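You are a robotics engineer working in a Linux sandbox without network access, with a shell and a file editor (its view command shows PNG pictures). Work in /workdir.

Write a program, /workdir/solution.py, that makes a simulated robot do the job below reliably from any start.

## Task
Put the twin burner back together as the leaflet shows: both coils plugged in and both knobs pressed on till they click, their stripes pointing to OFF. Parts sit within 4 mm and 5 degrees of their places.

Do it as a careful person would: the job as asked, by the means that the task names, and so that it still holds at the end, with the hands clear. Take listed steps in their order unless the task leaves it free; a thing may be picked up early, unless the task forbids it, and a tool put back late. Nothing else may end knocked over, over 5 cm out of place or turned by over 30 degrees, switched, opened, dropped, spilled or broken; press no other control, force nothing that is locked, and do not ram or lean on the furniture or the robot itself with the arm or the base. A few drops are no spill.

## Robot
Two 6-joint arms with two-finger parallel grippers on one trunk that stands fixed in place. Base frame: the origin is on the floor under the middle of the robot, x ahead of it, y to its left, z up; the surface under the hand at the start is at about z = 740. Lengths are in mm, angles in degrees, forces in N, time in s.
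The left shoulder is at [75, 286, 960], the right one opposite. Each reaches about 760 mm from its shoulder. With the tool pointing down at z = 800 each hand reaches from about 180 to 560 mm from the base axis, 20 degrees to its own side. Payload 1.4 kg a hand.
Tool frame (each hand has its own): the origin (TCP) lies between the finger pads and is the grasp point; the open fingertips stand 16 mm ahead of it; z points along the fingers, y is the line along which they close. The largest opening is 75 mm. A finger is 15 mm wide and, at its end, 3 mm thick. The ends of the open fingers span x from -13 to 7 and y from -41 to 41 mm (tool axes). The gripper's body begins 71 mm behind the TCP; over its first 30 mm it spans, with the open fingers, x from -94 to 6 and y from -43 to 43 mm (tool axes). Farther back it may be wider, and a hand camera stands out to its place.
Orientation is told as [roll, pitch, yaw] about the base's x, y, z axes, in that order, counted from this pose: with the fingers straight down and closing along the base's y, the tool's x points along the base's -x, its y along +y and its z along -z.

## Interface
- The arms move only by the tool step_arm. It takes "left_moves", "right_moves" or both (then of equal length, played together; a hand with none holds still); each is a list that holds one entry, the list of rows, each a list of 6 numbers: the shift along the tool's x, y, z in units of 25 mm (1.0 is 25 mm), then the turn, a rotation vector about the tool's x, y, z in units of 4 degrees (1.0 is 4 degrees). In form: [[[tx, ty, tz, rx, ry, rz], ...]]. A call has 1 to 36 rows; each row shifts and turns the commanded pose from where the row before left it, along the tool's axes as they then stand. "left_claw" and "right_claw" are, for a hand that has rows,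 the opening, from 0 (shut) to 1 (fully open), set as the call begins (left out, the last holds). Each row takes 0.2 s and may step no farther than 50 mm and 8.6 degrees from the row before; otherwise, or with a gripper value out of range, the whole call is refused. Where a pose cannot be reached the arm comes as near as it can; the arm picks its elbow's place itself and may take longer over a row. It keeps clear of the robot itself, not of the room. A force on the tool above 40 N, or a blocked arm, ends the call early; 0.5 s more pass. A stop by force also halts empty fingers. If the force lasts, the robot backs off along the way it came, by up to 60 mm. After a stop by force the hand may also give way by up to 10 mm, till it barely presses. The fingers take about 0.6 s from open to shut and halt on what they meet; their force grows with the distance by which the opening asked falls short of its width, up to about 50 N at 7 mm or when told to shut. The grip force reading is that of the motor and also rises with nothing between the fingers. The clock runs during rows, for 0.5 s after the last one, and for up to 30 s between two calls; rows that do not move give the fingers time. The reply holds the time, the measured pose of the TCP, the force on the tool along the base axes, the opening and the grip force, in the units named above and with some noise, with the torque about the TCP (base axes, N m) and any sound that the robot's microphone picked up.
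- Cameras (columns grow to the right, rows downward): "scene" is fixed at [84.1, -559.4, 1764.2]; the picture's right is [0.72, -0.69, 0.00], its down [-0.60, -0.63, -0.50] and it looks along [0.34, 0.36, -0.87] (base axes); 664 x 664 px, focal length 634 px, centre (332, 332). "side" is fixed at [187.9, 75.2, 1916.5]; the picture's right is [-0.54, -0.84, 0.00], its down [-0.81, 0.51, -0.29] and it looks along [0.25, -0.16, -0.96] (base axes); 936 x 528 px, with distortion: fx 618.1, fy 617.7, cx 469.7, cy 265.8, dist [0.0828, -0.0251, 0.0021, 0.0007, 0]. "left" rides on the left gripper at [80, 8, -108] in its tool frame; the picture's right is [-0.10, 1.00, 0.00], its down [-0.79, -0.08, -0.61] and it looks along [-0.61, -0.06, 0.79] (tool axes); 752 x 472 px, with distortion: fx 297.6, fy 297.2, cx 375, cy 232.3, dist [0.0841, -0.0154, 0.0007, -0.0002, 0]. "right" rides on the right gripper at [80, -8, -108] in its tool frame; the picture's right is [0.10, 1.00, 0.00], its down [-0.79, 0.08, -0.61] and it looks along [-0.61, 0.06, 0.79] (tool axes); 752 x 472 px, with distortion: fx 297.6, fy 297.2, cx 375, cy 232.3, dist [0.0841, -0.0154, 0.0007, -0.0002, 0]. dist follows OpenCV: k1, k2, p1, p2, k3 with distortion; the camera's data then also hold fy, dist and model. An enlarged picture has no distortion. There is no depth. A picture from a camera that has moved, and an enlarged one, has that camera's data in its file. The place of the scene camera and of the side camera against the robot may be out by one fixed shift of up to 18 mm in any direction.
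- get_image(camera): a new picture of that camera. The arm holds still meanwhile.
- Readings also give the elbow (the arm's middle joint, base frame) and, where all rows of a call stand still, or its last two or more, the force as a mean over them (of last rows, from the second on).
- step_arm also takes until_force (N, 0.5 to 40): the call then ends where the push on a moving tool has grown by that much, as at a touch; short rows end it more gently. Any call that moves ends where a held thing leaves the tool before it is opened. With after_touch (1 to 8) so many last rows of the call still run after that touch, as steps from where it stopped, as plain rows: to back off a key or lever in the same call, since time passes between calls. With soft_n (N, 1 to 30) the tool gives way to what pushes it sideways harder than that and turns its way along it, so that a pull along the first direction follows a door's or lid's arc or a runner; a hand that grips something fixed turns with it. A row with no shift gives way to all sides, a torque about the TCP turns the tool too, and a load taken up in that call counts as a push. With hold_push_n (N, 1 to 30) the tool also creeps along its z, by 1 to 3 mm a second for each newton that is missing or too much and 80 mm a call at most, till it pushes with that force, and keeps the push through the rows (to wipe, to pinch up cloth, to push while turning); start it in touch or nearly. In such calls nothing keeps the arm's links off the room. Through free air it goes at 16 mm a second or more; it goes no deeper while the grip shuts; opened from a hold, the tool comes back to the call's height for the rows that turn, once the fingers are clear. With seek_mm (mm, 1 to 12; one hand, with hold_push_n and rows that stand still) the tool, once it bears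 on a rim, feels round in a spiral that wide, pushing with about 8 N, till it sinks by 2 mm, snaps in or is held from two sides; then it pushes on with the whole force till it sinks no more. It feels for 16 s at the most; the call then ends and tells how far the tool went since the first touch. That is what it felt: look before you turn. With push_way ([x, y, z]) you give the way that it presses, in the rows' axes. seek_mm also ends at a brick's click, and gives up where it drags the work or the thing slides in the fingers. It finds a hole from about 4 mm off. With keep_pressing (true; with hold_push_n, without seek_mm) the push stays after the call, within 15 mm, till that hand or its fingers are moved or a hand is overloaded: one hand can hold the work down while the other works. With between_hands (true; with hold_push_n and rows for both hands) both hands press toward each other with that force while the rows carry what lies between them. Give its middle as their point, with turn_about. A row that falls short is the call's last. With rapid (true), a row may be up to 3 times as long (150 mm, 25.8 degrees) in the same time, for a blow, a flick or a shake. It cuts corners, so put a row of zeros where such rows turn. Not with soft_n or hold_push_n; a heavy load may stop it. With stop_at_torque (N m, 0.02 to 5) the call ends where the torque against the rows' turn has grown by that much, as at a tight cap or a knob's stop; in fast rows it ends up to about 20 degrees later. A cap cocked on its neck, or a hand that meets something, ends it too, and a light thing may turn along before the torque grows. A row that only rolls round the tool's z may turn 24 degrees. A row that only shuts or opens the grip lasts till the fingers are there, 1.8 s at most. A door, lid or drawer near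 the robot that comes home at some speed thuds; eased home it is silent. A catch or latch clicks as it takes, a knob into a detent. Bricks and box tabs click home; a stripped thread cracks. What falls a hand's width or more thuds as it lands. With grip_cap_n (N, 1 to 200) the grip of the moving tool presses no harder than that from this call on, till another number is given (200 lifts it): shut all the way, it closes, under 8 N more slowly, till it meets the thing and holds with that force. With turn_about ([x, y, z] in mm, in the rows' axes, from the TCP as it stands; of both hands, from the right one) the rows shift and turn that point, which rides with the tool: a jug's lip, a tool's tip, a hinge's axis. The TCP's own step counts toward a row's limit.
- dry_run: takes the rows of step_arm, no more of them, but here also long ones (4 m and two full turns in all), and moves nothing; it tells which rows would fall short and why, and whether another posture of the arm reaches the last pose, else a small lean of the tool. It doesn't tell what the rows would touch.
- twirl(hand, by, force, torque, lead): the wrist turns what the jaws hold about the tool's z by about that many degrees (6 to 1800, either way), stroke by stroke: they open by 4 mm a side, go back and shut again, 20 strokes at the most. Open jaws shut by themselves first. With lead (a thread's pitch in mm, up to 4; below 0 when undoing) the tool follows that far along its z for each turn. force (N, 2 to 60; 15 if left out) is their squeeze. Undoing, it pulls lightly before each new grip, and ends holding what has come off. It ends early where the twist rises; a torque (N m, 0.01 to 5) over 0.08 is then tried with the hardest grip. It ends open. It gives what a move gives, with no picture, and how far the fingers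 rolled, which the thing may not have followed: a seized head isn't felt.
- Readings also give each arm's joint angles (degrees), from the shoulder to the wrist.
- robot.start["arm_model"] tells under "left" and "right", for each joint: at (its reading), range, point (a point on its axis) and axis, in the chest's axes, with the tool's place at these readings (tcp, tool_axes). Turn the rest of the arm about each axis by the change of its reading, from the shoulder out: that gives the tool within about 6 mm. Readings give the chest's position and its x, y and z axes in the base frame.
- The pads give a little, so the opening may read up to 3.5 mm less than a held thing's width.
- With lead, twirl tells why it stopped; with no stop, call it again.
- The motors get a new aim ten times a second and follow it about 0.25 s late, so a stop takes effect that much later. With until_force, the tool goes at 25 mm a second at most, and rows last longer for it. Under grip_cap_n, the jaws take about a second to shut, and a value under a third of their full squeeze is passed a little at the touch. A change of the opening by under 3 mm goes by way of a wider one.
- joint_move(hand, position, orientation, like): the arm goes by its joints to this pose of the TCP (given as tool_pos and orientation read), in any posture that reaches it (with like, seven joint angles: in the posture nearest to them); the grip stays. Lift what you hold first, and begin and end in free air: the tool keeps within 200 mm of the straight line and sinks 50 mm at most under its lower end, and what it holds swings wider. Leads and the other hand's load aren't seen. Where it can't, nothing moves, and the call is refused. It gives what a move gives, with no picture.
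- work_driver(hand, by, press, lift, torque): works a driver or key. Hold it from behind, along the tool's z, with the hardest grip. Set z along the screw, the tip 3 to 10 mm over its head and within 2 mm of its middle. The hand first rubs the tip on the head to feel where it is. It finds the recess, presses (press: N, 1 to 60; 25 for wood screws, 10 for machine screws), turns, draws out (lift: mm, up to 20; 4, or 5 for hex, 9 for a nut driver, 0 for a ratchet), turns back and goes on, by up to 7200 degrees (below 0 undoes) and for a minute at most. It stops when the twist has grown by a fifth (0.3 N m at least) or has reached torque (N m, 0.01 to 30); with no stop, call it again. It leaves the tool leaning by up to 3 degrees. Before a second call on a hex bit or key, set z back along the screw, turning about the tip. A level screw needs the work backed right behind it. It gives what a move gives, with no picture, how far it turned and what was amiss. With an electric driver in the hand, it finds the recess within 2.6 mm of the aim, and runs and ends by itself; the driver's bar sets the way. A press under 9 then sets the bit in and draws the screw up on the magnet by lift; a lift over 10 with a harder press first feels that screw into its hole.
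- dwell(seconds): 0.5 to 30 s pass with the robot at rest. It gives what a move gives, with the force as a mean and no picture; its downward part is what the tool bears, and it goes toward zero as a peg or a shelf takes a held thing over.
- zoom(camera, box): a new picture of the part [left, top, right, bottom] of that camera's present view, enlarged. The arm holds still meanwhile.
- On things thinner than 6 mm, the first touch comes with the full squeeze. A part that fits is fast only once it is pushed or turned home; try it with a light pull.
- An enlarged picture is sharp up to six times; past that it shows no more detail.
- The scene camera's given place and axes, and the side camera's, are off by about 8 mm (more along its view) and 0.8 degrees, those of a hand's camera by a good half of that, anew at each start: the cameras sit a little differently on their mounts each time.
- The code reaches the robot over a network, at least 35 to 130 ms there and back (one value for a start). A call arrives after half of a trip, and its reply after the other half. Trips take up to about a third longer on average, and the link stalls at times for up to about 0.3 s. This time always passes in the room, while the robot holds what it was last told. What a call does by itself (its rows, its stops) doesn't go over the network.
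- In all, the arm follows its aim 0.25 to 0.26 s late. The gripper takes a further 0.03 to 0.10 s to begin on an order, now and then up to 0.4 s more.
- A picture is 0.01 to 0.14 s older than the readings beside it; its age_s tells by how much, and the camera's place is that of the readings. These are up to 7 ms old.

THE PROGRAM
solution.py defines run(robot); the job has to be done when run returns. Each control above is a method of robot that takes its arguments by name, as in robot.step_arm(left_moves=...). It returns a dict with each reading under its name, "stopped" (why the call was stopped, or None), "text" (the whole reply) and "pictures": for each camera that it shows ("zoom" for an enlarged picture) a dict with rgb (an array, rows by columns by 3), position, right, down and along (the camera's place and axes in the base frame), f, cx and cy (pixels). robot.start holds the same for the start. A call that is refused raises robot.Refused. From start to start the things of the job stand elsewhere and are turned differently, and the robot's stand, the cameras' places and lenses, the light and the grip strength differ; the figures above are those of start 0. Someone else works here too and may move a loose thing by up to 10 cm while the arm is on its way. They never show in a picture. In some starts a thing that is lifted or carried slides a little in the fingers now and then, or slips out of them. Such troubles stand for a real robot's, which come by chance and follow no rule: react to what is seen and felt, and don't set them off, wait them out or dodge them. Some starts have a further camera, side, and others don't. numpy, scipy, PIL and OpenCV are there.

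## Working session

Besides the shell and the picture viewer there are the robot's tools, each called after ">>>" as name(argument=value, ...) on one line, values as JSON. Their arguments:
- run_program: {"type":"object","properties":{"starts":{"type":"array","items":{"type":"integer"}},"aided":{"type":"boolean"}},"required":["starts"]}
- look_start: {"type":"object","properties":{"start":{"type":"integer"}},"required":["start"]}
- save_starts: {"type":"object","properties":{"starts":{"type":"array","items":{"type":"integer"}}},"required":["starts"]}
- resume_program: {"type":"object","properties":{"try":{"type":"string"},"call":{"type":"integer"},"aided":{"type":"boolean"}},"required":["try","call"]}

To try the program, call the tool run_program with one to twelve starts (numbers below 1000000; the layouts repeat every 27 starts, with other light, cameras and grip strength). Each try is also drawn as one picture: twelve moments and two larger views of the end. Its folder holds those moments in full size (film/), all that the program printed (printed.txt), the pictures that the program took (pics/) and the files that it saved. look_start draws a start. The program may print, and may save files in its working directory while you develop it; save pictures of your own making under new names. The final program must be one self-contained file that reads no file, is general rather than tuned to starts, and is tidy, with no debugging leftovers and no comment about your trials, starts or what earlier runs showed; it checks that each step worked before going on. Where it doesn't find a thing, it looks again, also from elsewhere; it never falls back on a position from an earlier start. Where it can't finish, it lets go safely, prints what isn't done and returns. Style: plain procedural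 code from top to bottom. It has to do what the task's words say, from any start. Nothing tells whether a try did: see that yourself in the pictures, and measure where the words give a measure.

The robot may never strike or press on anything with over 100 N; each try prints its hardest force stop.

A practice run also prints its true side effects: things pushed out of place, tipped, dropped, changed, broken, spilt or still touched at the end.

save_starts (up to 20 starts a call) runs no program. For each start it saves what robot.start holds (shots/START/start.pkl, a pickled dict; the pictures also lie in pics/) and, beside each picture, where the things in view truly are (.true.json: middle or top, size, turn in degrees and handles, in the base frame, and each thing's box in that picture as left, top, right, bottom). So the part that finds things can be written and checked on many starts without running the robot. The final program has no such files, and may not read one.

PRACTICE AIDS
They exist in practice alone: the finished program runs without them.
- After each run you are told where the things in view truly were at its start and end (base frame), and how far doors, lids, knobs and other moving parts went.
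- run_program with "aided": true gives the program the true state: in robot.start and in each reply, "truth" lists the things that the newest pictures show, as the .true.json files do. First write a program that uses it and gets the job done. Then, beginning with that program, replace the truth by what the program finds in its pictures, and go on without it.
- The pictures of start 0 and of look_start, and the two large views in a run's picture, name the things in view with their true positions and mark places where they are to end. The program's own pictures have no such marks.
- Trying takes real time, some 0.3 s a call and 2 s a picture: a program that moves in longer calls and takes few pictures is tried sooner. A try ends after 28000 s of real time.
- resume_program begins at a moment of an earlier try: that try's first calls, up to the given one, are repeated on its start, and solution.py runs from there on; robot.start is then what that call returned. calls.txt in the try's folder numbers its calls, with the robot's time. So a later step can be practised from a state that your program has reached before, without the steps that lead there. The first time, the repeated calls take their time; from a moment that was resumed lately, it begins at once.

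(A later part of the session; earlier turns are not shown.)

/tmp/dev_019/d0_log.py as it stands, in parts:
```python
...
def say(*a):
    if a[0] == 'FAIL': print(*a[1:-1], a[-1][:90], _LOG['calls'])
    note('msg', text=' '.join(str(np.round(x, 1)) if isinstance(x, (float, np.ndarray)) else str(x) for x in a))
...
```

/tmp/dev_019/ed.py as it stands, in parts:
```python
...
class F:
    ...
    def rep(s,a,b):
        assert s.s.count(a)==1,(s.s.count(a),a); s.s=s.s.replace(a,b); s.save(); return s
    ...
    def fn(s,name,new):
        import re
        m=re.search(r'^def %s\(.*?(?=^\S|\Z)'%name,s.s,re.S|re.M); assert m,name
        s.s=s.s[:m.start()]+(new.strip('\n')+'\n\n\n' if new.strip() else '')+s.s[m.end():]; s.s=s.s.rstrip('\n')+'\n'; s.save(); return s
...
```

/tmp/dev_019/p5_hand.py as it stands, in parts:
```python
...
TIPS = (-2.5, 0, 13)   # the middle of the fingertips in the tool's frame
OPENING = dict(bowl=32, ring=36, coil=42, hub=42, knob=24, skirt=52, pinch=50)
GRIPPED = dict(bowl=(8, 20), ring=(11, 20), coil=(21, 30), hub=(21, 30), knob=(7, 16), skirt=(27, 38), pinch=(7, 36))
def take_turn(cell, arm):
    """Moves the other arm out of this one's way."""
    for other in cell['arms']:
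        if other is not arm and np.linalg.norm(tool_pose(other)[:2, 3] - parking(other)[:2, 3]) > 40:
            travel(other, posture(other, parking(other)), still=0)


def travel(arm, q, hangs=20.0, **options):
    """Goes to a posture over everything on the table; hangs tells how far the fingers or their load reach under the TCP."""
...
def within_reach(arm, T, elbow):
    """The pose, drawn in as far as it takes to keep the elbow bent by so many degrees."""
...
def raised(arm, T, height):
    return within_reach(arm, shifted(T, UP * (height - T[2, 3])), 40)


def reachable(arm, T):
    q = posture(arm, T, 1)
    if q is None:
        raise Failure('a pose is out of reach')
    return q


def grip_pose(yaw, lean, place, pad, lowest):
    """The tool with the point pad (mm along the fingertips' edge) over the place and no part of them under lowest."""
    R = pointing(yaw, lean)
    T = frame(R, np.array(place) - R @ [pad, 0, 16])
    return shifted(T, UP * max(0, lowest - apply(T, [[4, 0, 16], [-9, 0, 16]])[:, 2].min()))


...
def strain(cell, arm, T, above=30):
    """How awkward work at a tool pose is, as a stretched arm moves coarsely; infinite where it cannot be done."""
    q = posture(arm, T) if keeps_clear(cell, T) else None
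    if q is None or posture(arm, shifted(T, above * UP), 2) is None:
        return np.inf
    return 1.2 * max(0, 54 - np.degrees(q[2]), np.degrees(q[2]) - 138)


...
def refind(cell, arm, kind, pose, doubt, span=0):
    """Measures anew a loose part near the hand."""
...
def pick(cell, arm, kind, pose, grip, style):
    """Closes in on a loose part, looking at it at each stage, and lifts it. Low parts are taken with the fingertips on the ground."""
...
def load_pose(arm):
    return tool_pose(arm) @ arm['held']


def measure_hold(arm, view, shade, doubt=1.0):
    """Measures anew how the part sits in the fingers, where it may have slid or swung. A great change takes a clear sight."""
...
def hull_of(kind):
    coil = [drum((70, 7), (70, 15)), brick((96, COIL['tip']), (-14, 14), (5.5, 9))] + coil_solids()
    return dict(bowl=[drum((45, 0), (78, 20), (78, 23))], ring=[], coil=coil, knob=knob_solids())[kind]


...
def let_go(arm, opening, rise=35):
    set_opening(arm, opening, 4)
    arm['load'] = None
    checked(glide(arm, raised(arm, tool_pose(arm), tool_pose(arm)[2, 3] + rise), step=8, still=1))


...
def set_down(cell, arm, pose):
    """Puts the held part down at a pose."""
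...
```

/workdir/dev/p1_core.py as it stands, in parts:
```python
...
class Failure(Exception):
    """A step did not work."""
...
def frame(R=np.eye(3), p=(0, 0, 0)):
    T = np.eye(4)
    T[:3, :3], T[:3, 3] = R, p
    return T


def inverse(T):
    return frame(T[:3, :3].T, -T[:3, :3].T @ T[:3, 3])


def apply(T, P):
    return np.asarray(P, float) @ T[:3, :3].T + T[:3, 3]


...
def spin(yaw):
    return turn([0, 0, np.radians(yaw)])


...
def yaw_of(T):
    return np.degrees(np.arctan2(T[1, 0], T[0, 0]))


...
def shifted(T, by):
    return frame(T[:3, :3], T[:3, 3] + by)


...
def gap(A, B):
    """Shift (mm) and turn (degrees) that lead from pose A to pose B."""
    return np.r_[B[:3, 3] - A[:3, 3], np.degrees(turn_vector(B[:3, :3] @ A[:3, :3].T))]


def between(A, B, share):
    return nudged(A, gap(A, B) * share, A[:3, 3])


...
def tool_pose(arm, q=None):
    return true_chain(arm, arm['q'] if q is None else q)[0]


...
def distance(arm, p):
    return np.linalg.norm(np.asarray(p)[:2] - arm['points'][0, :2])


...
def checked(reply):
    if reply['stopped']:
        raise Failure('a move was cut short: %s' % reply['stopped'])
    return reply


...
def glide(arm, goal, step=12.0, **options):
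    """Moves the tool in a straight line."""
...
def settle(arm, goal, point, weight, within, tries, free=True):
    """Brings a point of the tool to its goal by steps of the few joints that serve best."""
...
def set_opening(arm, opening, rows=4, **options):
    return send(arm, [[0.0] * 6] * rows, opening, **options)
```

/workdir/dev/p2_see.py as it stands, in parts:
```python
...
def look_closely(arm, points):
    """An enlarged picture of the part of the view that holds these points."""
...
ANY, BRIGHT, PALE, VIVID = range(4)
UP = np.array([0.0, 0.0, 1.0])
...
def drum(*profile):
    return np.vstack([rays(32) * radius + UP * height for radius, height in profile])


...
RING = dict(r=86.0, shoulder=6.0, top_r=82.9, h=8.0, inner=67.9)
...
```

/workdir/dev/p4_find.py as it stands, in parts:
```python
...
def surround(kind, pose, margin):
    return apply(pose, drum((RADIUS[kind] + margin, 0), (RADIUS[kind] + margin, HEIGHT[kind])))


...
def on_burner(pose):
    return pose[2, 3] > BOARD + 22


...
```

```bash
cd /workdir/dev; cat p5_hand.py
```

```text
# ---------------------------------------------------------------- picking up and putting down

CLEAR = DECK + 36      # whatever travels keeps above this height
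TIPS = (-2.5, 0, 13)   # the middle of the fingertips in the tool's frame
OPENING = dict(bowl=32, ring=36, coil=42, hub=42, knob=24, skirt=52, pinch=50)
GRIPPED = dict(bowl=(8, 20), ring=(11, 20), coil=(21, 30), hub=(21, 30), knob=(7, 16), skirt=(27, 38), pinch=(7, 36))


def take_turn(cell, arm):
    """Moves the other arm out of this one's way."""
    for other in cell['arms']:
        if other is not arm and np.linalg.norm(tool_pose(other)[:2, 3] - parking(other)[:2, 3]) > 40:
            travel(other, posture(other, parking(other)), still=0)


def travel(arm, q, hangs=20.0, **options):
    """Goes to a posture over everything on the table; hangs tells how far the fingers or their load reach under the TCP."""
    now, goal, floor = tool_pose(arm), tool_pose(arm, q), CLEAR + hangs
    arm['learnt'] *= 0.6
    if now[2, 3] < floor - 5:
        checked(glide(arm, raised(arm, now, floor), step=20, still=0))
    if not arm['aim_known']:
        reset_aim(arm)
    if goal[2, 3] < floor - 5:
        checked(swing(arm, solve(arm, raised(arm, goal, floor), q)[0], floor, **dict(options, still=0)))
        return checked(glide(arm, goal, step=16, **options))
    return checked(swing(arm, q, floor, **options))


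def go_and_view(cell, arm, place, away, **options):
    """Takes a hand, with its fingers shut, to where its camera sees a place. Tells whether it has such a posture."""
    q = viewpoint(arm, place, away, **options)
    if q is not None:
        take_turn(cell, arm)
        travel(arm, q, opening=0, still=3)
    return q is not None


def drawn_in(arm, T, by):
    return shifted(T, -by * unit(np.r_[T[:2, 3] - arm['points'][0, :2], 0]))


def within_reach(arm, T, elbow):
    """The pose, drawn in as far as it takes to keep the elbow bent by so many degrees."""
    for by in (0, 1.5, 3, 4.5, 6, 8, 10, 13, 16, 20, 27, 35, 50):
        q = posture(arm, drawn_in(arm, T, by), 0)
        if q is not None and q[2] > np.radians(elbow):
            return drawn_in(arm, T, by)
    return T


def raised(arm, T, height):
    return within_reach(arm, shifted(T, UP * (height - T[2, 3])), 40)


def reachable(arm, T):
    q = posture(arm, T, 1)
    if q is None:
        raise Failure('a pose is out of reach')
    return q


def grip_pose(yaw, lean, place, pad, lowest):
    """The tool with the point pad (mm along the fingertips' edge) over the place and no part of them under lowest."""
    R = pointing(yaw, lean)
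    T = frame(R, np.array(place) - R @ [pad, 0, 16])
    return shifted(T, UP * max(0, lowest - apply(T, [[4, 0, 16], [-9, 0, 16]])[:, 2].min()))


def grips(arm, pose, style):
    """Ways to hold a part, as pairs of a cost and a tool pose in the part's frame, the cheapest first."""
    ahead, options = wrap(bearing(arm, pose[:3, 3]) - yaw_of(pose)), []
    if style in ('bowl', 'ring'):
        radius, height = dict(bowl=(71.0, 18.5), ring=(76.5, 3.0 if on_burner(pose) else 1.0))[style]
        for angle, hand, lean in itertools.product(range(0, 360, 15), (90, -90), (0, 8, 16, 24)):
            place = spin(angle) @ [radius, 0, height]
            options.append((lean + 0.08 * abs(wrap(angle + hand - ahead)), grip_pose(angle + hand, lean, place, -2.5, max(1, height - lean / 12))))
    elif style in ('coil', 'hub'):
        yaws = (0, 60, -60, 50, -50) + (style == 'hub') * (-10, 10, -20, 20, -30, 30, 120, -120, 180)
        for yaw, lean in itertools.product(yaws, range(16, 47 if style == 'hub' else 32, 3)):
            options.append((lean + 0.3 * abs(yaw), grip_pose(yaw, lean, [0, 0, 4], -4.5, 1)))
    elif style == 'knob':
        for lean in range(0, 21, 5):
            options.append((2 * lean, grip_pose(0, lean, [0, 0, 10], -2.5, 10)))
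    elif style == 'skirt':
        for twist, lean in itertools.product((0, -15, 15, -30, 30, -60, 60, -90, 90), range(0, 58, 2)):
            options.append((lean + 0.1 * abs(twist), grip_pose(ahead + twist, lean, [0, 0, 1], -2.5 + lean / 9, 1)))
    else:
        for twist, lean in itertools.product((0, -10, 10), range(44, 62, 2)):
            options.append((lean + 0.1 * abs(twist), grip_pose(ahead + twist, lean, [0, 0, 10], -2.5, 11)))
    return sorted(options, key=lambda pair: pair[0])


def keeps_clear(cell, T):
    """Whether the hand and its camera stay off the burner, the table, the robot's platform and what stands beside the work."""
    P = apply(T, np.vstack([brick((8, -90), (-60, 0, 60), (-58, -100)), brick((73, 99), (-22, 0, 22), (-104, -131)),
                            brick((8,), (-30, 30), (-30,)), brick((5, -95), (-50, 50), (-230,))]))
    x, y, z = apply(inverse(cell['base']), P).T
    over = (x > BASE['near'] - 10) & (x < BASE['far'] + 10) & (np.abs(y) < BASE['end'] + 10)
    floor = np.where(over, np.where((x < BASE['block_x'] - 10) | (np.abs(np.abs(y) - BASE['well_y']) < 34), 27, 6), BOARD - DECK + 4)
    platform = (P[:, 0] < 165) & (np.abs(P[:, 1]) < 450) & (P[:, 2] < 900)
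    return bool(np.all((z > floor) & (np.abs(y) < 570) & ~platform))


def strain(cell, arm, T, above=30):
    """How awkward work at a tool pose is, as a stretched arm moves coarsely; infinite where it cannot be done."""
    q = posture(arm, T) if keeps_clear(cell, T) else None
    if q is None or posture(arm, shifted(T, above * UP), 2) is None:
        return np.inf
    return 1.2 * max(0, 54 - np.degrees(q[2]), np.degrees(q[2]) - 138)


def choose_grip(cell, kind, pose, style, seats, least=np.inf):
    """The easiest way to take a part from where it lies to one of the seats: an arm, a grip and that seat, or None."""
    best = None
    for arm in sorted(cell['arms'], key=lambda arm: distance(arm, pose[:3, 3])):
        for cost, grip in grips(arm, pose, style):
            T = pose @ grip
            cost += max(0, distance(arm, pose[:3, 3]) - distance(arm['other'], pose[:3, 3])) / 10
            crowded = kind in ('bowl', 'ring') and any(np.linalg.norm(T[:2, 3] - spot[:2]) < 55 for spot in cell['clutter'])
            cost += np.inf if crowded or cost >= least else strain(cell, arm, T)
            for more, seat in seats(arm, grip) if cost < least else ():
                total = cost + more + (strain(cell, arm, seat @ grip, 45) if cost + more < least else 0)
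                if total < least:
                    best, least = (arm, grip, seat), total
    return best


def refind(cell, arm, kind, pose, doubt, span=0):
    """Measures anew a loose part near the hand."""
    view, shade = look_at_part(cell, arm, kind, pose, 6 + span)
    spread = np.array(LYING[kind]) * doubt
    found = measure(view, kind, pose, spread, shade, span)
    if not is_good(found, kind) and not span:
        found = measure(view, kind, pose, 2 * spread, shade, 10)
    if not is_good(found, kind):
        raise Failure('the %s is not where it was seen' % kind)
    return found['pose']


def pick(cell, arm, kind, pose, grip, style):
    """Closes in on a loose part, looking at it at each stage, and lifts it. Low parts are taken with the fingertips on the ground."""
    cell['last seen'] = [(arm, pose[:3, 3])]
    take_turn(cell, arm)
    travel(arm, reachable(arm, raised(arm, pose @ grip, (pose @ grip)[2, 3] + 45)), opening=OPENING[style])
    pose = refind(cell, arm, kind, pose, 1, 14)
    above = lambda height: within_reach(arm, shifted(pose @ grip, height * UP), 29)
    checked(glide(arm, above(16 if style == 'knob' else 14), step=8))
    pose = refind(cell, arm, kind, pose, 0.3)
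    settle(arm, above(14 if style == 'knob' else 9), TIPS, (0.7, 0.7, 0.3, 0.3, 0.3, 0.3), 1.8, 2)
    if style in ('bowl', 'knob', 'pinch') or on_burner(pose):
        checked(glide(arm, above(0), step=4, free=style == 'bowl'))
        settle(arm, above(0), TIPS, (0.5, 0.5, 1, 0.3, 0.3, 0.3), 1.1, 3, free=style == 'bowl')
    else:
        for deeper in (2.5, 4):
            checked(glide(arm, above(-deeper), step=4, free=False))
            if gap(pose @ grip, tool_pose(arm))[2] < 0.5:
                break
    pose = refind(cell, arm, kind, pose, 0.2)
    say('pick off', style, gap(pose @ grip, tool_pose(arm)), 'q', np.degrees(arm['q']))
    held = inverse(tool_pose(arm)) @ pose
    by_tips = style == 'pinch' or (style == 'skirt' and distance(arm, pose[:3, 3]) > distance(arm, apply(tool_pose(arm), [4, 0, 16])) + 3)
    set_opening(arm, 0, 9 if by_tips else 5, grip_cap_n=7 if by_tips else 200)
    if not GRIPPED[style][0] < arm['width'] < GRIPPED[style][1] + 6:
        raise Failure('the fingers missed the %s' % kind)
    arm.update(load=kind, held=held, origin=pose)
    checked(glide(arm, raised(arm, tool_pose(arm), tool_pose(arm)[2, 3] + (35 if kind == 'bowl' else 18)), step=5))
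    measure_hold(arm, look_closely(arm, surround(kind, load_pose(arm), 8)), ANY if on_burner(pose) else VIVID, 2.5)


def load_pose(arm):
    return tool_pose(arm) @ arm['held']


def measure_hold(arm, view, shade, doubt=1.0):
    """Measures anew how the part sits in the fingers, where it may have slid or swung. A great change takes a clear sight."""
    kind, held = arm['load'], arm['held']
    if arm['width'] < 4:
        raise Failure('the %s has slipped out of the fingers' % kind)
    spread = np.array([1.5, 1.5, 1.5, 2, 2, 0.01 if kind in ('bowl', 'ring') else 2]) * doubt
    pads = apply(inverse(held), TIPS)
    found = measure(view, kind, view['tool'] @ held, spread, shade, pivot=pads)
    if found['share'] < 0.72:
        swung = [view['tool'] @ nudged(held, [0, 0, 0, a, b, 0], np.array(TIPS)) for a in range(-30, 31, 5) for b in (-16, -8, 0, 8, 16)]
        other = measure(view, kind, view['tool'] @ held, 2 * spread, shade, 10, swung, pads)
        found = other if other['share'] > found['share'] + 0.06 else found
    change = np.linalg.norm(gap(view['tool'] @ held, found['pose']))
    if is_good(found, kind) and (change < 3 * doubt or found['share'] > (0.55 if shade == VIVID else 0.68)):
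        arm['held'] = inverse(view['tool']) @ found['pose']
    say('hold', kind, round(found['share'], 2), round(change, 1), gap(held, arm['held']), 'w', arm['width'])


def track_base(cell, views):
    """Measures anew where the burner stands, as seen from this posture; looks farther round if it has moved."""
    model, base = (lambda eye: base_edges(eye, open_sides(cell, 'bowl'), open_sides(cell, 'knob'))), cell['base']
    found = fit(model, views, base, (2.5, 2.5, 1.5, 0.3, 0.3, 0.6), (8, 5, 3, 2))
    if found['share'] < 0.55:
        guesses = [nudged(base, [0, 0, 0, 0, 0, yaw], base[:3, 3]) for yaw in (-3, -1.5, 0, 1.5, 3)]
        start = snap(model, from_above(views[0], base[:3, 3], (170, 240), 1.0), guesses, 9)[0][1]
        other = fit(model, views, start, (4, 4, 2, 0.4, 0.4, 1.5), (8, 5, 3, 2))
        found = other if other['share'] > max(0.55, found['share'] + 0.1) and other['count'] > 50 else found
    if found['share'] < 0.45 or found['count'] < 20:
        say('base not seen', found['share'], found['count'])
        return False
    cell['base'] = found['pose']
    return True


def hull_of(kind):
    coil = [drum((70, 7), (70, 15)), brick((96, COIL['tip']), (-14, 14), (5.5, 9))] + coil_solids()
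    return dict(bowl=[drum((45, 0), (78, 20), (78, 23))], ring=[], coil=coil, knob=knob_solids())[kind]


def hanging(arm):
    """How far the held part reaches under the TCP; a bowl may yet swing down."""
    solid = np.vstack(hull_of(arm['load']) or [drum((RING['r'], 0))])
    return tool_pose(arm)[2, 3] - apply(load_pose(arm), solid)[:, 2].min() + (12 if arm['load'] == 'bowl' else 0)


def let_go(arm, opening, rise=35):
    set_opening(arm, opening, 4)
    arm['load'] = None
    checked(glide(arm, raised(arm, tool_pose(arm), tool_pose(arm)[2, 3] + rise), step=8, still=1))


def bare_spot(view, place, radius):
    """The spot near a place with the most even colour round it, so off a board's edge; None if something lies there."""
    disc = np.vstack([r * rays(r // 2 + 6) for r in range(radius, 0, -10)])

    def unevenness(spot):
        u = project(view, spot + disc)
        rgb = sample(view['rgb'], u[:, None])[is_free(view, u), 0] + 5
        return np.ptp(rgb / rgb.sum(1, keepdims=True), axis=0).max() + np.linalg.norm(spot - place) / 1500 if len(rgb) > 0.8 * len(u) else np.inf

    spot = min((place + [x, y, 0] for x, y in itertools.product(range(-45, 46, 15), repeat=2)), key=unevenness)
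    crowded = any(np.linalg.norm(spot - dark) < radius + 20 for dark in dark_spots(view, place[:2], (200, 200)))
    return None if crowded or unevenness(spot) == np.inf else spot


def set_down(cell, arm, pose):
    """Puts the held part down at a pose."""
    goal = pose @ inverse(arm['held'])
    cell['last seen'] = [(arm, pose[:3, 3])]
    travel(arm, reachable(arm, raised(arm, goal, goal[2, 3] + 45)), hangs=hanging(arm))
    checked(glide(arm, within_reach(arm, shifted(goal, 10 * UP), 35), step=8))
    settle(arm, within_reach(arm, shifted(goal, 7 * UP), 35), arm['held'][:3, 3], (0.2, 0.2, 0.5, 0.6, 0.6, 0.1), 1.5, 2)
    checked(glide(arm, within_reach(arm, shifted(goal, 0.5 * UP), 35), step=3, free=False))
    let_go(arm, arm['width'] + 14)
```

```bash
cd /workdir/dev; cat p6_job.py d0_log.py; cat /tmp/shake.py
```

```text
# ---------------------------------------------------------------- the job

SEAT_HEIGHT = dict(bowl=-19.5, ring=0.3, coil=8.9, knob=1.0)
AHEAD = np.array([1.0, 0.0, 0.0])
# Grips for bringing a part nearer: the style, by how much the fingertips may fall short, and the highest cost.
SECOND_GRIPS = dict(coil=[('hub', 0, np.inf)],
                    knob=[('skirt', 0, 95), ('skirt', 6, 125), ('pinch', 0, np.inf), ('pinch', 7, np.inf), ('pinch', 14, np.inf)])


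def seat_of(cell, kind, side):
    """Where a part belongs, in the burner's frame."""
    x, y = (BASE['stem_x'], side * BASE['stem_y']) if kind == 'knob' else (0, side * BASE['well_y'])
    if kind == 'ring':
        x, y = cell['done']['bowl', side][:2, 3]
    return frame(p=[x, y, SEAT_HEIGHT[kind]])


def open_sides(cell, kind):
    return [side for side in (1, -1) if (kind, side) not in cell['done']]


def side_of(seat):
    return 1 if seat[1, 3] > 0 else -1


def seats_for(cell, kind):
    """The poses in which a part may end, with their costs, for an arm and a grip. Round parts may be turned."""
    def seats(arm, grip):
        turns = [arm['side'] * yaw - 180 - yaw_of(grip) for yaw in (-15, -40, 10, -65, 35, -90)] if kind in ('bowl', 'ring') else [0]
        return [(k + (side != arm['side']) * (2 if kind == 'knob' else 15), cell['base'] @ seat_of(cell, kind, side) @ frame(spin(yaw)))
                for side in open_sides(cell, kind) for k, yaw in enumerate(turns)]
    return seats


def rests_for(places):
    """Poses on the table from which a coil or a knob is easy to take, with their costs."""
    return lambda arm, grip: [(0.3 * abs(twist) + abs(distance(arm, place) - 350) / 10, frame(spin(bearing(arm, place) + twist), place))
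                              for place in places for twist in sorted(range(-180, 180, 20), key=abs)]


def bring_nearer(cell, kind, pose):
    """Moves a part that cannot go straight to its seat to where a bowl or a ring lay. Tells whether it could be reached."""
    places = [(a + b) / 2 for a, b in itertools.combinations_with_replacement(cell['vacant'], 2) if abs(a[1] - b[1]) < 250]
    nearest = min(cell['arms'], key=lambda arm: distance(arm, pose[:3, 3]))
    for style, short, most in SECOND_GRIPS.get(kind, ()):
        while choice := choose_grip(cell, kind, drawn_in(nearest, pose, short), style, rests_for(places), most):
            arm, grip, rest = choice
            places = [place for place in places if np.any(place != rest[:3, 3])]
            spot = bare_spot(look(arm), rest[:3, 3], dict(coil=85, knob=40)[kind]) if go_and_view(cell, arm, rest[:3, 3], 300) else None
            say('spot', style, short, rest[:3, 3], spot)
            if spot is not None and strain(cell, arm, frame(rest[:3, :3], spot) @ grip) < np.inf:
                pick(cell, arm, kind, pose, grip, style)
                set_down(cell, arm, frame(rest[:3, :3], spot))
                return True
    return False


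def fetch(cell, kind):
    """Finds a loose part and picks it up so that it can go to a free seat. Gives the arm and that seat."""
    for _ in range(3):
        for pose in search(cell, cell['arms'][open_sides(cell, kind)[0] < 0], kind):
            choice = choose_grip(cell, kind, pose, kind, seats_for(cell, kind), dict(coil=55, knob=42).get(kind, np.inf))
            if choice is not None:
                arm, grip, seat = choice
                pick(cell, arm, kind, pose, grip, kind)
                return arm, inverse(cell['base']) @ seat
            if bring_nearer(cell, kind, pose):
                break
        else:
            break
    raise Failure('no %s was found within reach' % kind)


def tool_goal(cell, arm, seat, offset):
    return cell['base'] @ shifted(seat, offset) @ inverse(arm['held'])


def off_seat(cell, arm, seat):
    return gap(seat, inverse(cell['base']) @ load_pose(arm))


def line_up(cell, arm, region=None):
    """Measures anew where the held part and the burner are, with a closer look at a region of the burner."""
    kind = arm['load']
    views = [look(arm)] + ([] if region is None else [look_closely(arm, apply(cell['base'], region))])
    measure_hold(arm, views[-1 if kind == 'knob' else 0], ANY)
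    if kind == 'coil' and region is not None:
        found = fit(lambda eye: coil_edges(eye, ANY), views, load_pose(arm), (1, 1, 1, 1, 1, 1), (6, 4, 3, 2), 10 * UP)
        if is_good(found, kind):
            arm['held'] = inverse(tool_pose(arm)) @ found['pose']
    return track_base(cell, [without(view, load_pose(arm), hull_of(kind), 0.7) for view in views])


def bring(cell, arm, seat, stops):
    """Brings the held part towards its seat by way of these offsets, looking at each."""
    for stage, offset in enumerate(stops):
        goal = tool_goal(cell, arm, seat, offset)
        if stage == 0:
            travel(arm, reachable(arm, goal), hangs=hanging(arm))
        else:
            checked(glide(arm, goal, step=6))
        if not line_up(cell, arm) and stage == 0:
            cell['base lost'] = True
            raise Failure('the burner is not where it was seen')


def push_home(cell, arm, seat, way):
    """Pushes the held part along a way to its seat, harder and harder, till it snaps in or plainly sticks."""
    to_go, extra = [], np.zeros(6)
    while len(to_go) < 16 and not arm['snapped']:
        to_go.append(-off_seat(cell, arm, seat)[:3] @ way)
        say('push', off_seat(cell, arm, seat), 'trail', np.degrees(arm['aim'] - arm['q']), np.array(arm['reply'].get(arm['hand'] + '_mean force', 0)))
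        if to_go[-1] < -4 or (len(to_go) > 4 and to_go[-5] - to_go[-1] < 1.2 and to_go[-1] > 7):
            break
        q = solve(arm, tool_goal(cell, arm, seat, way * (4 - to_go[-1])), arm['q'])[0]
        lead, firm = leads(arm, q), np.clip((q - arm['q']) / np.radians(0.15), -1, 1)
        if aim_at(arm, q + lead.mean(0) + firm * (lead[1] - lead[0]) / 2 + extra)['stopped']:
            break
        extra += 0.7 * (q - arm['q'])
    say('pushed', arm['load'], off_seat(cell, arm, seat), arm['snapped'], len(to_go))
    relax(arm)


def draw_back(cell, arm, seat, way):
    """Pulls the held part out of its seat, harder and harder. Tells whether it came."""
    for back in (18, 26, 32):
        glide(arm, tool_goal(cell, arm, seat, -back * way), step=3, free=False)
        came = off_seat(cell, arm, seat)[:3] @ way < -15
        if came:
            break
    relax(arm)
    return came


def align(cell, arm, seat, offset, within, free):
    """Lines the prongs of a coil or the bore of a knob up at an offset from the seat. Tells whether they came near it."""
    if arm['load'] == 'coil':
        point, weight, region = [COIL['tip'], 0, COIL['lead_z']], (0.3, 1, 0.9, 0.4, 0.8, 0.5), brick((70, 125), (-35, 35), (-9, 16))
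    else:
        point, weight, region = [0, 0, 0], (1, 1, 0.25, 0.5, 0.5, 0.5), brick((-25, 25), (-45, 45), (0, 70))
    checked(glide(arm, tool_goal(cell, arm, seat, offset), step=3, free=free))
    for _ in range(3):
        settle(arm, tool_goal(cell, arm, seat, offset), apply(arm['held'], point), weight, within, 5, free)
        line_up(cell, arm, apply(seat, region))
        miss = np.linalg.norm(miss_of(arm, tool_goal(cell, arm, seat, offset), apply(arm['held'], point), weight))
        say('off', off_seat(cell, arm, seat), 'miss', miss)
        if miss < 2 * within or (miss > 7 and not free):
            break
    return miss < 7


def fasten(cell, arm, seat, way, stops):
    """Lines the held part up at each stop and pushes it home; tries again a little aside if it sticks."""
    arm['snapped'] = False
    for across, up in ((0, 0), (0, 0), (1.2, 0.6), (-1.2, 0.6), (0, -1.0)):
        aside = np.array([0, across, up] if way[0] else [up, across, 0])
        if all(align(cell, arm, seat, aside + offset, within, offset is not stops[-1][0]) for offset, within in stops):
            push_home(cell, arm, seat, way)
            if arm['snapped'] or not draw_back(cell, arm, seat, way):
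                return
    raise Failure('the %s did not snap in' % arm['load'])


def find_laid(cell, view, model, pose, span, spread):
    """Finds a thing that lies on the burner within span mm of a pose. Poses are in the burner's frame."""
    guess = cell['base'] @ pose
    start = snap(model, from_above(view, guess[:3, 3], (125 + span,) * 2, 1.0), [guess], span, blur=1.5)[0][1]
    found = fit(model, [view], start, spread, (7, 5, 3, 2))
    return dict(found, pose=inverse(cell['base']) @ found['pose'])


def inspect(cell, arm, kind, side):
    """Looks down on a part that has been let go of. Gives its pose in the burner's frame, or None if it is not near its seat."""
    seat = seat_of(cell, kind, side)
    if not go_and_view(cell, arm, (cell['base'] @ seat)[:3, 3], 220 if kind == 'knob' else 320, off=19):
        raise Failure('the %s cannot be seen' % kind)
    track_base(cell, [without(look(arm), cell['base'] @ seat, hull_of(kind), 1)])
    view = look_closely(arm, surround(kind, cell['base'] @ seat, 20))
    model = laid_ring_edges if kind == 'ring' else lambda eye: EDGES[kind](eye, ANY)
    found = find_laid(cell, view, model, seat, 35, [3, 3, 1.5, 1.5, 1.5, 0.01 if kind in ('bowl', 'ring') else 4])
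    if kind == 'ring':
        bowl = find_laid(cell, view, hole_edges, frame(p=np.r_[seat[:2, 3], SEAT_HEIGHT['bowl']]), 5, (2, 2, 0.01, 0.01, 0.01, 0.01))
        if bowl['share'] > 0.7:
            cell['done']['bowl', side] = bowl['pose']
    say('inspect', kind, side, round(found['share'], 2), gap(seat_of(cell, kind, side), found['pose']))
    note('inspect', kind=kind, side=side, base=cell['base'], seat=seat, id=view['id'], pose=cell['base'] @ found['pose'])
    return found['pose'] if is_good(found, kind) else None


def is_within(seat, pose, mm, degrees):
    off = np.full(6, np.inf) if pose is None else gap(seat, pose)
    return np.linalg.norm(off[:2]) < mm and abs(off[2]) < 6 and np.linalg.norm(off[3:]) < degrees


def rides_high(seat, ring):
    """Whether a ring rests on its bowl's rim and not on the deck."""
    return ring[2, 3] + RING['r'] * np.radians(tilt_of(ring)) > 2.9 or np.linalg.norm(gap(seat, ring)[:2]) > 2.3


def draw_ring_in(cell, arm, side, ring):
    """Draws a ring into its seat with the shut fingers from the inside. The bowl goes along as far as its well lets it."""
    seat, middle = seat_of(cell, 'ring', side), seat_of(cell, 'bowl', side)[:3, 3] * [1, 1, 0]
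    high = rides_high(seat, ring)
    place, target = ring[:3, 3] * [1, 1, 0], seat[:3, 3] * [1, 1, 0] if high else middle
    way = unit(target - place)
    target = target + way * max(0, (middle - target) @ way + 1.7 * high)
    end = target + way * (RING['inner'] - 3.6) + UP * (7.5 if high else 5.5)
    tools = [grip_pose(np.degrees(np.arctan2(way[1], way[0])) + hand, lean, end, -2.5, end[2]) for lean in (0, 8, -8, 16) for hand in (90, -90)]
    tool = min(tools, key=lambda T: strain(cell, arm, cell['base'] @ T))
    start = shifted(tool, place - target - 7 * way)
    travel(arm, reachable(arm, cell['base'] @ shifted(start, 15 * UP)), opening=0)
    found = find_laid(cell, look(arm), laid_ring_edges, ring, 8, (3, 3, 2, 0.4, 0.4, 0.01))
    say('draw sees', round(found['share'], 2), gap(ring, found['pose']))
    if found['share'] > 0.55:
        cell['base'] = cell['base'] @ frame(p=gap(ring, found['pose'])[:3])
    for goal in (start, tool):
        checked(glide(arm, cell['base'] @ goal, step=3, free=goal is start))
        settle(arm, cell['base'] @ goal, TIPS, (0.6, 0.6, 0.8, 0.1, 0.1, 0.1), 0.9, 3, goal is start)
        say('draw', gap(cell['base'] @ goal, tool_pose(arm)), way)
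    checked(glide(arm, cell['base'] @ shifted(tool, 20 * UP - 15 * way), step=5, still=0))


def put_on(cell, kind):
    """Fetches a bowl or a ring and lets it go just above a free seat. Gives the arm and the side."""
    arm, seat = fetch(cell, kind)
    if not on_burner(arm['origin']) and all(np.linalg.norm(place - arm['origin'][:3, 3]) > 60 for place in cell['vacant']):
        cell['vacant'].append(np.r_[arm['origin'][:2, 3], BOARD])
    bring(cell, arm, seat, [UP * dict(bowl=50, ring=32)[kind], UP * dict(bowl=22, ring=12)[kind]])
    opening = arm['width'] + 12
    tips = apply(seat @ inverse(arm['held']), brick((4, -9), (opening / 2 + 3, -opening / 2 - 3), (16,)))
    if kind == 'ring':
        drop = max(5.0, 4.0 - tips[:, 2].min())
        checked(glide(arm, tool_goal(cell, arm, seat, drop * UP), step=3))
        line_up(cell, arm)
        settle(arm, tool_goal(cell, arm, seat, drop * UP + TEST(side_of(seat))), arm['held'][:3, 3], (1, 1, 0.5, 0.7, 0.7, 0.1), 1.0, 5)
    else:
        drop = max(1.0, 2.0 - tips[:, 2].min())
        settle(arm, tool_goal(cell, arm, seat, (drop + 7) * UP), arm['held'][:3, 3], (1, 1, 0.3, 1, 1, 0.1), 1.0, 3)
        checked(glide(arm, tool_goal(cell, arm, seat, drop * UP), step=3, free=False))
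    say('lay', kind, off_seat(cell, arm, seat), 'drop', drop)
    let_go(arm, opening)
    return arm, side_of(seat)


def lay(cell, kind):
    """Sets a bowl into its well or a ring over its bowl, and sees that it sits there."""
    (arm, side), cell['fumbled'] = cell['fumbled'] or put_on(cell, kind), None
    well = frame(p=[0, side * BASE['well_y'], SEAT_HEIGHT[kind]])
    for _ in range(6):
        pose = inspect(cell, arm, kind, side)
        if is_within(well, pose, 3.0, 3.5) and not (kind == 'ring' and rides_high(seat_of(cell, kind, side), pose)):
            cell['done'][kind, side] = pose
            return
        if kind == 'bowl' or not is_within(well, pose, 35, 12):
            break
        draw_ring_in(cell, arm, side, pose)
    cell['last seen'].insert(0, (arm, (cell['base'] @ (well if pose is None else pose))[:3, 3]))
    raise Failure('the %s does not sit right' % kind)


def fix(cell, kind):
    """Slides a coil's prongs into its block, with its legs on the ring, or presses a knob onto its stem, stripe to OFF."""
    arm, seat = fetch(cell, kind)
    side = side_of(seat)
    if kind == 'coil':
        bring(cell, arm, seat, [[-20, 0, 32], [-20, 0, 14]])
        fasten(cell, arm, seat, AHEAD, [([-19, 0, 7], 1.6), ([-17, 0, 2.5], 1.0), ([-15.5, 0, 0.3], 0.7)])
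    else:
        bring(cell, arm, seat, [60 * UP])
        fasten(cell, arm, seat, -UP, [(47 * UP, 1.5), (16 * UP, 0.7)])
    cell['done'][kind, side] = seat
    let_go(arm, arm['width'] + 16)
    pose = inspect(cell, arm, kind, side)
    if not arm['snapped'] and not is_within(seat, pose, 3.5, 5):
        del cell['done'][kind, side]
        cell['last seen'] = [(arm, (cell['base'] @ (seat if pose is None else pose))[:3, 3])]
        raise Failure('the %s does not sit right' % kind)


def find_base_again(cell):
    model, base = (lambda eye: base_edges(eye, open_sides(cell, 'bowl'), open_sides(cell, 'knob'))), cell['base']
    guesses = [nudged(base, [0, 0, 0, 0, 0, yaw], base[:3, 3]) for yaw in range(-30, 31, 3)]
    for arm in cell['arms']:
        if go_and_view(cell, arm, base[:3, 3], 330):
            view = look(arm)
            starts = snap(model, from_above(view, base[:3, 3], (260, 330)), guesses, 120, 4)
            found = max((fit(model, [view], T, (15, 15, 2, 0.5, 0.5, 4), (12, 8, 5, 3, 2)) for _, T in starts), key=lambda found: found['share'])
            if found['share'] > 0.6:
                cell['base'], cell['base lost'] = found['pose'], False
                return


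def put_back(cell, arm):
    """Sets the held part down where it was picked up, else where another has lain."""
    grip, origin = inverse(arm['held']), arm['origin']
    rests = [(0, origin)] + rests_for([origin[:3, 3]] + cell['vacant'])(arm, grip)
    cost, pose = min(((cost + strain(cell, arm, pose @ grip, 45), pose) for cost, pose in rests), key=lambda pair: pair[0])
    set_down(cell, arm, pose if cost < np.inf else origin)


def recover(cell):
    """After a step that failed: puts back what a hand holds, notes where a lost part may lie, and draws the hands off."""
    for arm in cell['arms']:
        send(arm, [[0.0] * 6] * 2)
        if arm['load'] and arm['width'] > 4:
            put_back(cell, arm)
        elif arm['load']:
            kind, place, arm['load'] = arm['load'], load_pose(arm)[:3, 3], None
            x, y, _ = apply(inverse(cell['base']), place)
            over, side = abs(x) < BASE['far'] and abs(y) < BASE['end'], 1 if y > 0 else -1
            cell['last seen'] = [(arm, np.r_[place[:2], DECK if over else BOARD]), (arm, arm['origin'][:3, 3])]
            cell['fumbled'] = (arm, side) if over and kind in ('bowl', 'ring') and side in open_sides(cell, kind) else None
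        elif tool_pose(arm)[2, 3] < CLEAR:
            let_go(arm, arm['width'] + 14)
    if cell['base lost']:
        find_base_again(cell)


def withdraw(cell):
    for arm in cell['arms']:
        travel(arm, reachable(arm, parking(arm)))


def achieve(cell, step, *what):
    """Tries a step up to seven times, or till one more part is in place. Gives what went wrong last, or None."""
    trouble, before = None, len(cell['done'])
    for _ in range(7):
        try:
            if trouble:
                recover(cell)
            if len(cell['done']) == before:
                step(cell, *what)
            cell['last seen'] = []
            return None
        except (Failure, cell['robot'].Refused) as failure:
            trouble = str(failure)
            say('FAIL', *what, trouble)
    return trouble


def run(robot):
    cell = {'robot': robot, 'arms': make_arms(robot), 'base': None, 'base lost': False, 'done': {},
            'clutter': [], 'vacant': [], 'last seen': [], 'fumbled': None}
    trouble = achieve(cell, calibrate)
    for step, kind in ((lay, 'bowl'), (lay, 'ring'), (fix, 'coil'), (fix, 'knob')):
        while open_sides(cell, kind) and not trouble:
            trouble = achieve(cell, step, kind)
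    if trouble:
        achieve(cell, recover)
        missing = ['%s %s' % (HANDS[side < 0], kind) for kind in EDGES for side in open_sides(cell, kind)]
        print('Not done: %s (%s).' % (', '.join(missing), trouble))
    else:
        print('The burner is together.')
    achieve(cell, withdraw)


# ---- dev logging
import pickle as _pk, time as _time
_LOG = dict(f=None, views=0, truth=None, t=0, calls=0)
def note(tag, **d):
    if _LOG['f'] is None: _LOG['f'] = open('log.pkl', 'wb')
    _pk.dump((tag, dict(d, t=_LOG['t'], call=_LOG['calls'])), _LOG['f']); _LOG['f'].flush()
class Wrapped:
    def __init__(s, robot):
        s._r = robot; s.start = robot.start; s.Refused = robot.Refused; _LOG['truth'] = robot.start.get('truth')
        note('start', start={k: v for k, v in robot.start.items() if k != 'pictures'})
    def __getattr__(s, name):
        def call(**kw):
            r = getattr(s._r, name)(**kw); _LOG['calls'] += 1
            _LOG['t'] = r.get('t', _LOG['t']); _LOG['truth'] = r.get('truth') or _LOG['truth']
            note('call', name=name, kw=kw, reply={k: v for k, v in r.items() if k != 'pictures'})
            return r
        return call
_make_view, _fit, _play = make_view, fit, play
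def make_view(arm, picture):
    v = _make_view(arm, picture); _LOG['views'] += 1; v['id'] = _LOG['views']
    note('view', view={k: x for k, x in v.items() if k not in ('rgb', 'free')}, png=cv2.imencode('.png', picture['rgb'])[1], width=arm['width'], hand=arm['hand'], truth=_LOG['truth'])
    return v
def fit(model, views, guess, spread, *a, **k):
    r = _fit(model, views, guess, spread, *a, **k); U = []
    for v in views:
        if 'id' in v:
            E = model(apply(inverse(r['pose']), v['pose'][:3, 3])); u, n = edge_pixels(v, r['pose'], E); ok = is_free(v, u)
            U.append((v['id'], u.astype(np.float32), np.where(ok, np.abs(edge_candidates(v, u, n, E[:, 9], 3)[0]).min(1) < 1.05, 2).astype(np.int8)))
    import sys
    note('fit', by=sys._getframe(1).f_code.co_name, result=r, guess=guess, spread=spread, U=U)
    return r
def play(arm, path, *a, **k):
    q0 = arm['q']; r = _play(arm, path, *a, **k)
    import sys
    note('play', by=sys._getframe(1).f_code.co_name, hand=arm['hand'], q0=q0, want=path[-1], q=arm['q'], aim=arm['aim'], lead=leads(arm, arm['q']), learnt=arm['learnt'].copy(), tool=tool_pose(arm), goal=tool_pose(arm, path[-1]))
    return r
def keep(cell, tag):
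    note('state', name=tag, cell=dict(cell, **{'last seen': [], 'fumbled': None, 'robot': None}, arms=[{k: v for k, v in a.items() if k not in ('robot', 'other')} for a in cell['arms']]))
def say(*a):
    if a[0] == 'FAIL': print(*a[1:-1], a[-1][:90], _LOG['calls'])
    note('msg', text=' '.join(str(np.round(x, 1)) if isinstance(x, (float, np.ndarray)) else str(x) for x in a))
def truth_of(name):
    return sorted([t for t in _LOG['truth'] if t['name'] == name], key=lambda t: -t['centre'][1])
np.set_printoptions(precision=2, suppress=True, linewidth=200)
_run, _achieve = run, achieve
def achieve(cell, step, *what):
    r = _achieve(cell, step, *what)
    if r is None and step not in (withdraw, recover): keep(cell, 'n%d' % len(cell['done']))
    return r
def run(robot):
    _run(Wrapped(robot))
TEST = lambda side: np.zeros(3)
import sys; sys.path.insert(0,'/workdir/dev')
from T import *
D=pickle.load(open('/tmp/knobdata.pkl','rb'))
def shake(view,found,spread):
    for depth,a,b in 2*[(8,0,0),(-8,0,0),(0,12,0),(0,-12,0),(0,0,12),(0,0,-12)]:
        if 0.35<found['share']<0.72:
            middle=apply(found['pose'],11*UP)
            other=measure(view,'knob',nudged(found['pose'],np.r_[depth*unit(middle-view['pose'][:3,3]),a,b,0],middle),spread,VIVID,4)
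            found=other if other['share']>found['share']+0.03 else found
    return found
t0=time.time()
for d in D:
    r=d['r']
    if 0.35<r['share']<0.72:
        v=logged_view(d['d']); f=shake(v,r,d['spread'])
        if f is not r or (d['real'] and r['share']<0.62): print(d['run'][1:].replace('_start',':'),d['id'],'R' if d['real'] else '-','sp%.0f'%d['spread'][0],'%.2f>%.2f'%(r['share'],f['share']),'tilt %.0f>%.0f'%(tilt_of(r['pose']),tilt_of(f['pose'])),'yaw %.0f>%.0f'%(wrap(yaw_of(r['pose'])-yaw_of(d['true'])),wrap(yaw_of(f['pose'])-yaw_of(d['true']))),gap(r['pose'],f['pose'])[:3].round(0))
print(time.time()-t0)
```

```bash
cd /workdir/dev; ./py - <<'E'
from ed import F
f=F('p5')
f.rep("knob=24, skirt=52","knob=26, skirt=52")
f.rep("grip_pose(ahead + twist, lean, [0, 0, 10], -2.5, 11)","grip_pose(ahead + twist, lean, [0, 0, 16], -2.5, 14.5)")
f.rep('''def keeps_clear(cell, T):''','''def hand_for(pose, grip, style):
    """The tool's pose for a grip. Fingers that come from the side keep level with the ground, however the knob is tilted."""
    return (frame(spin(yaw_of(pose)), pose[:3, 3]) if style in ('skirt', 'pinch') else pose) @ grip


def keeps_clear(cell, T):''')
f.rep("            T = pose @ grip\n            cost +=","            T = hand_for(pose, grip, style)\n            cost +=")
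f.fn('pick','''def pick(cell, arm, kind, pose, grip, style):
    """Closes in on a loose part, looking at it at each stage, and lifts it. Low parts are taken with the fingertips on the ground."""
    goal = lambda: hand_for(pose, grip, style)
    above = lambda height: within_reach(arm, shifted(goal(), height * UP), 29)
    cell['last seen'] = [(arm, pose[:3, 3])]
    take_turn(cell, arm)
    travel(arm, reachable(arm, raised(arm, goal(), goal()[2, 3] + 45)), opening=OPENING[style])
    pose = refind(cell, arm, kind, pose, 1, 20 if kind == 'knob' else 14)
    checked(glide(arm, above(24 if style == 'knob' else 14), step=8))
    pose = refind(cell, arm, kind, pose, 0.3)
    settle(arm, above(18 if style == 'knob' else 9), TIPS, (0.7, 0.7, 0.3, 0.3, 0.3, 0.3), 1.8, 2)
    if style in ('bowl', 'knob', 'pinch') or on_burner(pose):
        checked(glide(arm, above(0), step=4, free=style == 'bowl'))
        settle(arm, above(0), TIPS, (0.5, 0.5, 1, 0.3, 0.3, 0.3), 1.1, 3, free=style == 'bowl')
    else:
        for deeper in (2.5, 4):
            checked(glide(arm, above(-deeper), step=4, free=False))
            if gap(goal(), tool_pose(arm))[2] < 0.5:
                break
    pose = refind(cell, arm, kind, pose, 0.2)
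    if style == 'pinch':
        settle(arm, above(0), TIPS, (0.4, 0.4, 1, 0.1, 0.1, 0.1), 1.3, 3, free=False)
    say('pick off', style, gap(goal(), tool_pose(arm)), 'q', np.degrees(arm['q']))
    held = inverse(tool_pose(arm)) @ pose
    by_tips = style == 'pinch' or (style == 'skirt' and distance(arm, pose[:3, 3]) > distance(arm, apply(tool_pose(arm), [4, 0, 16])) + 3)
    set_opening(arm, 0, 9 if by_tips else 5, grip_cap_n=7 if by_tips else 200)
    if not GRIPPED[style][0] < arm['width'] < GRIPPED[style][1] + 6:
        raise Failure('the fingers missed the %s' % kind)
    arm.update(load=kind, held=held, origin=pose, grip=grip)
    checked(glide(arm, raised(arm, tool_pose(arm), tool_pose(arm)[2, 3] + (35 if kind == 'bowl' else 18)), step=5))
    measure_hold(arm, look_closely(arm, surround(kind, load_pose(arm), 8)), ANY if on_burner(pose) else VIVID, 2.5)
''')
f.fn('hanging','''def lowest(kind, pose):
    return apply(pose, np.vstack(hull_of(kind) or [drum((RING['r'], 0))]))[:, 2].min()


def hanging(arm):
    """How far the held part reaches under the TCP; a bowl may yet swing down."""
    return tool_pose(arm)[2, 3] - lowest(arm['load'], load_pose(arm)) + (12 if arm['load'] == 'bowl' else 0)
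''')
f.fn('set_down','''def set_down(cell, arm, pose):
    """Puts the held part down at a pose. If it has swung in the fingers, it is turned back as far as the arm can."""
    for share in (0, 0.25, 0.5, 0.75, 1):
        goal = between(pose @ inverse(arm['held']), pose @ arm['grip'], share)
        goal = shifted(goal, UP * (lowest(arm['load'], pose) - lowest(arm['load'], goal @ arm['held'])))
        if strain(cell, arm, goal, 45) < np.inf:
            break
    cell['last seen'] = [(arm, pose[:3, 3])]
    travel(arm, reachable(arm, raised(arm, goal, goal[2, 3] + 45)), hangs=hanging(arm))
    checked(glide(arm, within_reach(arm, shifted(goal, 10 * UP), 35), step=8))
    settle(arm, within_reach(arm, shifted(goal, 7 * UP), 35), arm['held'][:3, 3], (0.2, 0.2, 0.5, 0.6, 0.6, 0.1), 1.5, 2)
    checked(glide(arm, within_reach(arm, shifted(goal, 0.5 * UP), 35), step=3, free=False))
    let_go(arm, arm['width'] + 14)
''')
E
cat ed.py; cat /tmp/bash_jobs.1000/9ec764646811/stdout | tail -150
```

```text
import sys
class F:
    def __init__(s,n):
        import glob; s.p=glob.glob(f'/workdir/dev/{n}*.py')[0]; s.s=open(s.p).read()
    def rep(s,a,b):
        assert s.s.count(a)==1,(s.s.count(a),a); s.s=s.s.replace(a,b); s.save(); return s
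    def cut(s,a,b,new=''):
        i=s.s.index(a); j=s.s.index(b,i+1) if b else len(s.s); s.s=s.s[:i]+new+s.s[j:]; s.save(); return s
    def fn(s,name,new):
        import re
        m=re.search(r'^def %s\(.*?(?=^\S|\Z)'%name,s.s,re.S|re.M); assert m,name
        s.s=s.s[:m.start()]+(new.strip('\n')+'\n\n\n' if new.strip() else '')+s.s[m.end():]; s.s=s.s.rstrip('\n')+'\n'; s.save(); return s
    def save(s): open(s.p,'w').write(s.s)
452
real [  1   0   0   5  21  38  37 104  74  58]
false [10 12 19 32 38  1  0  0  1  1]
```

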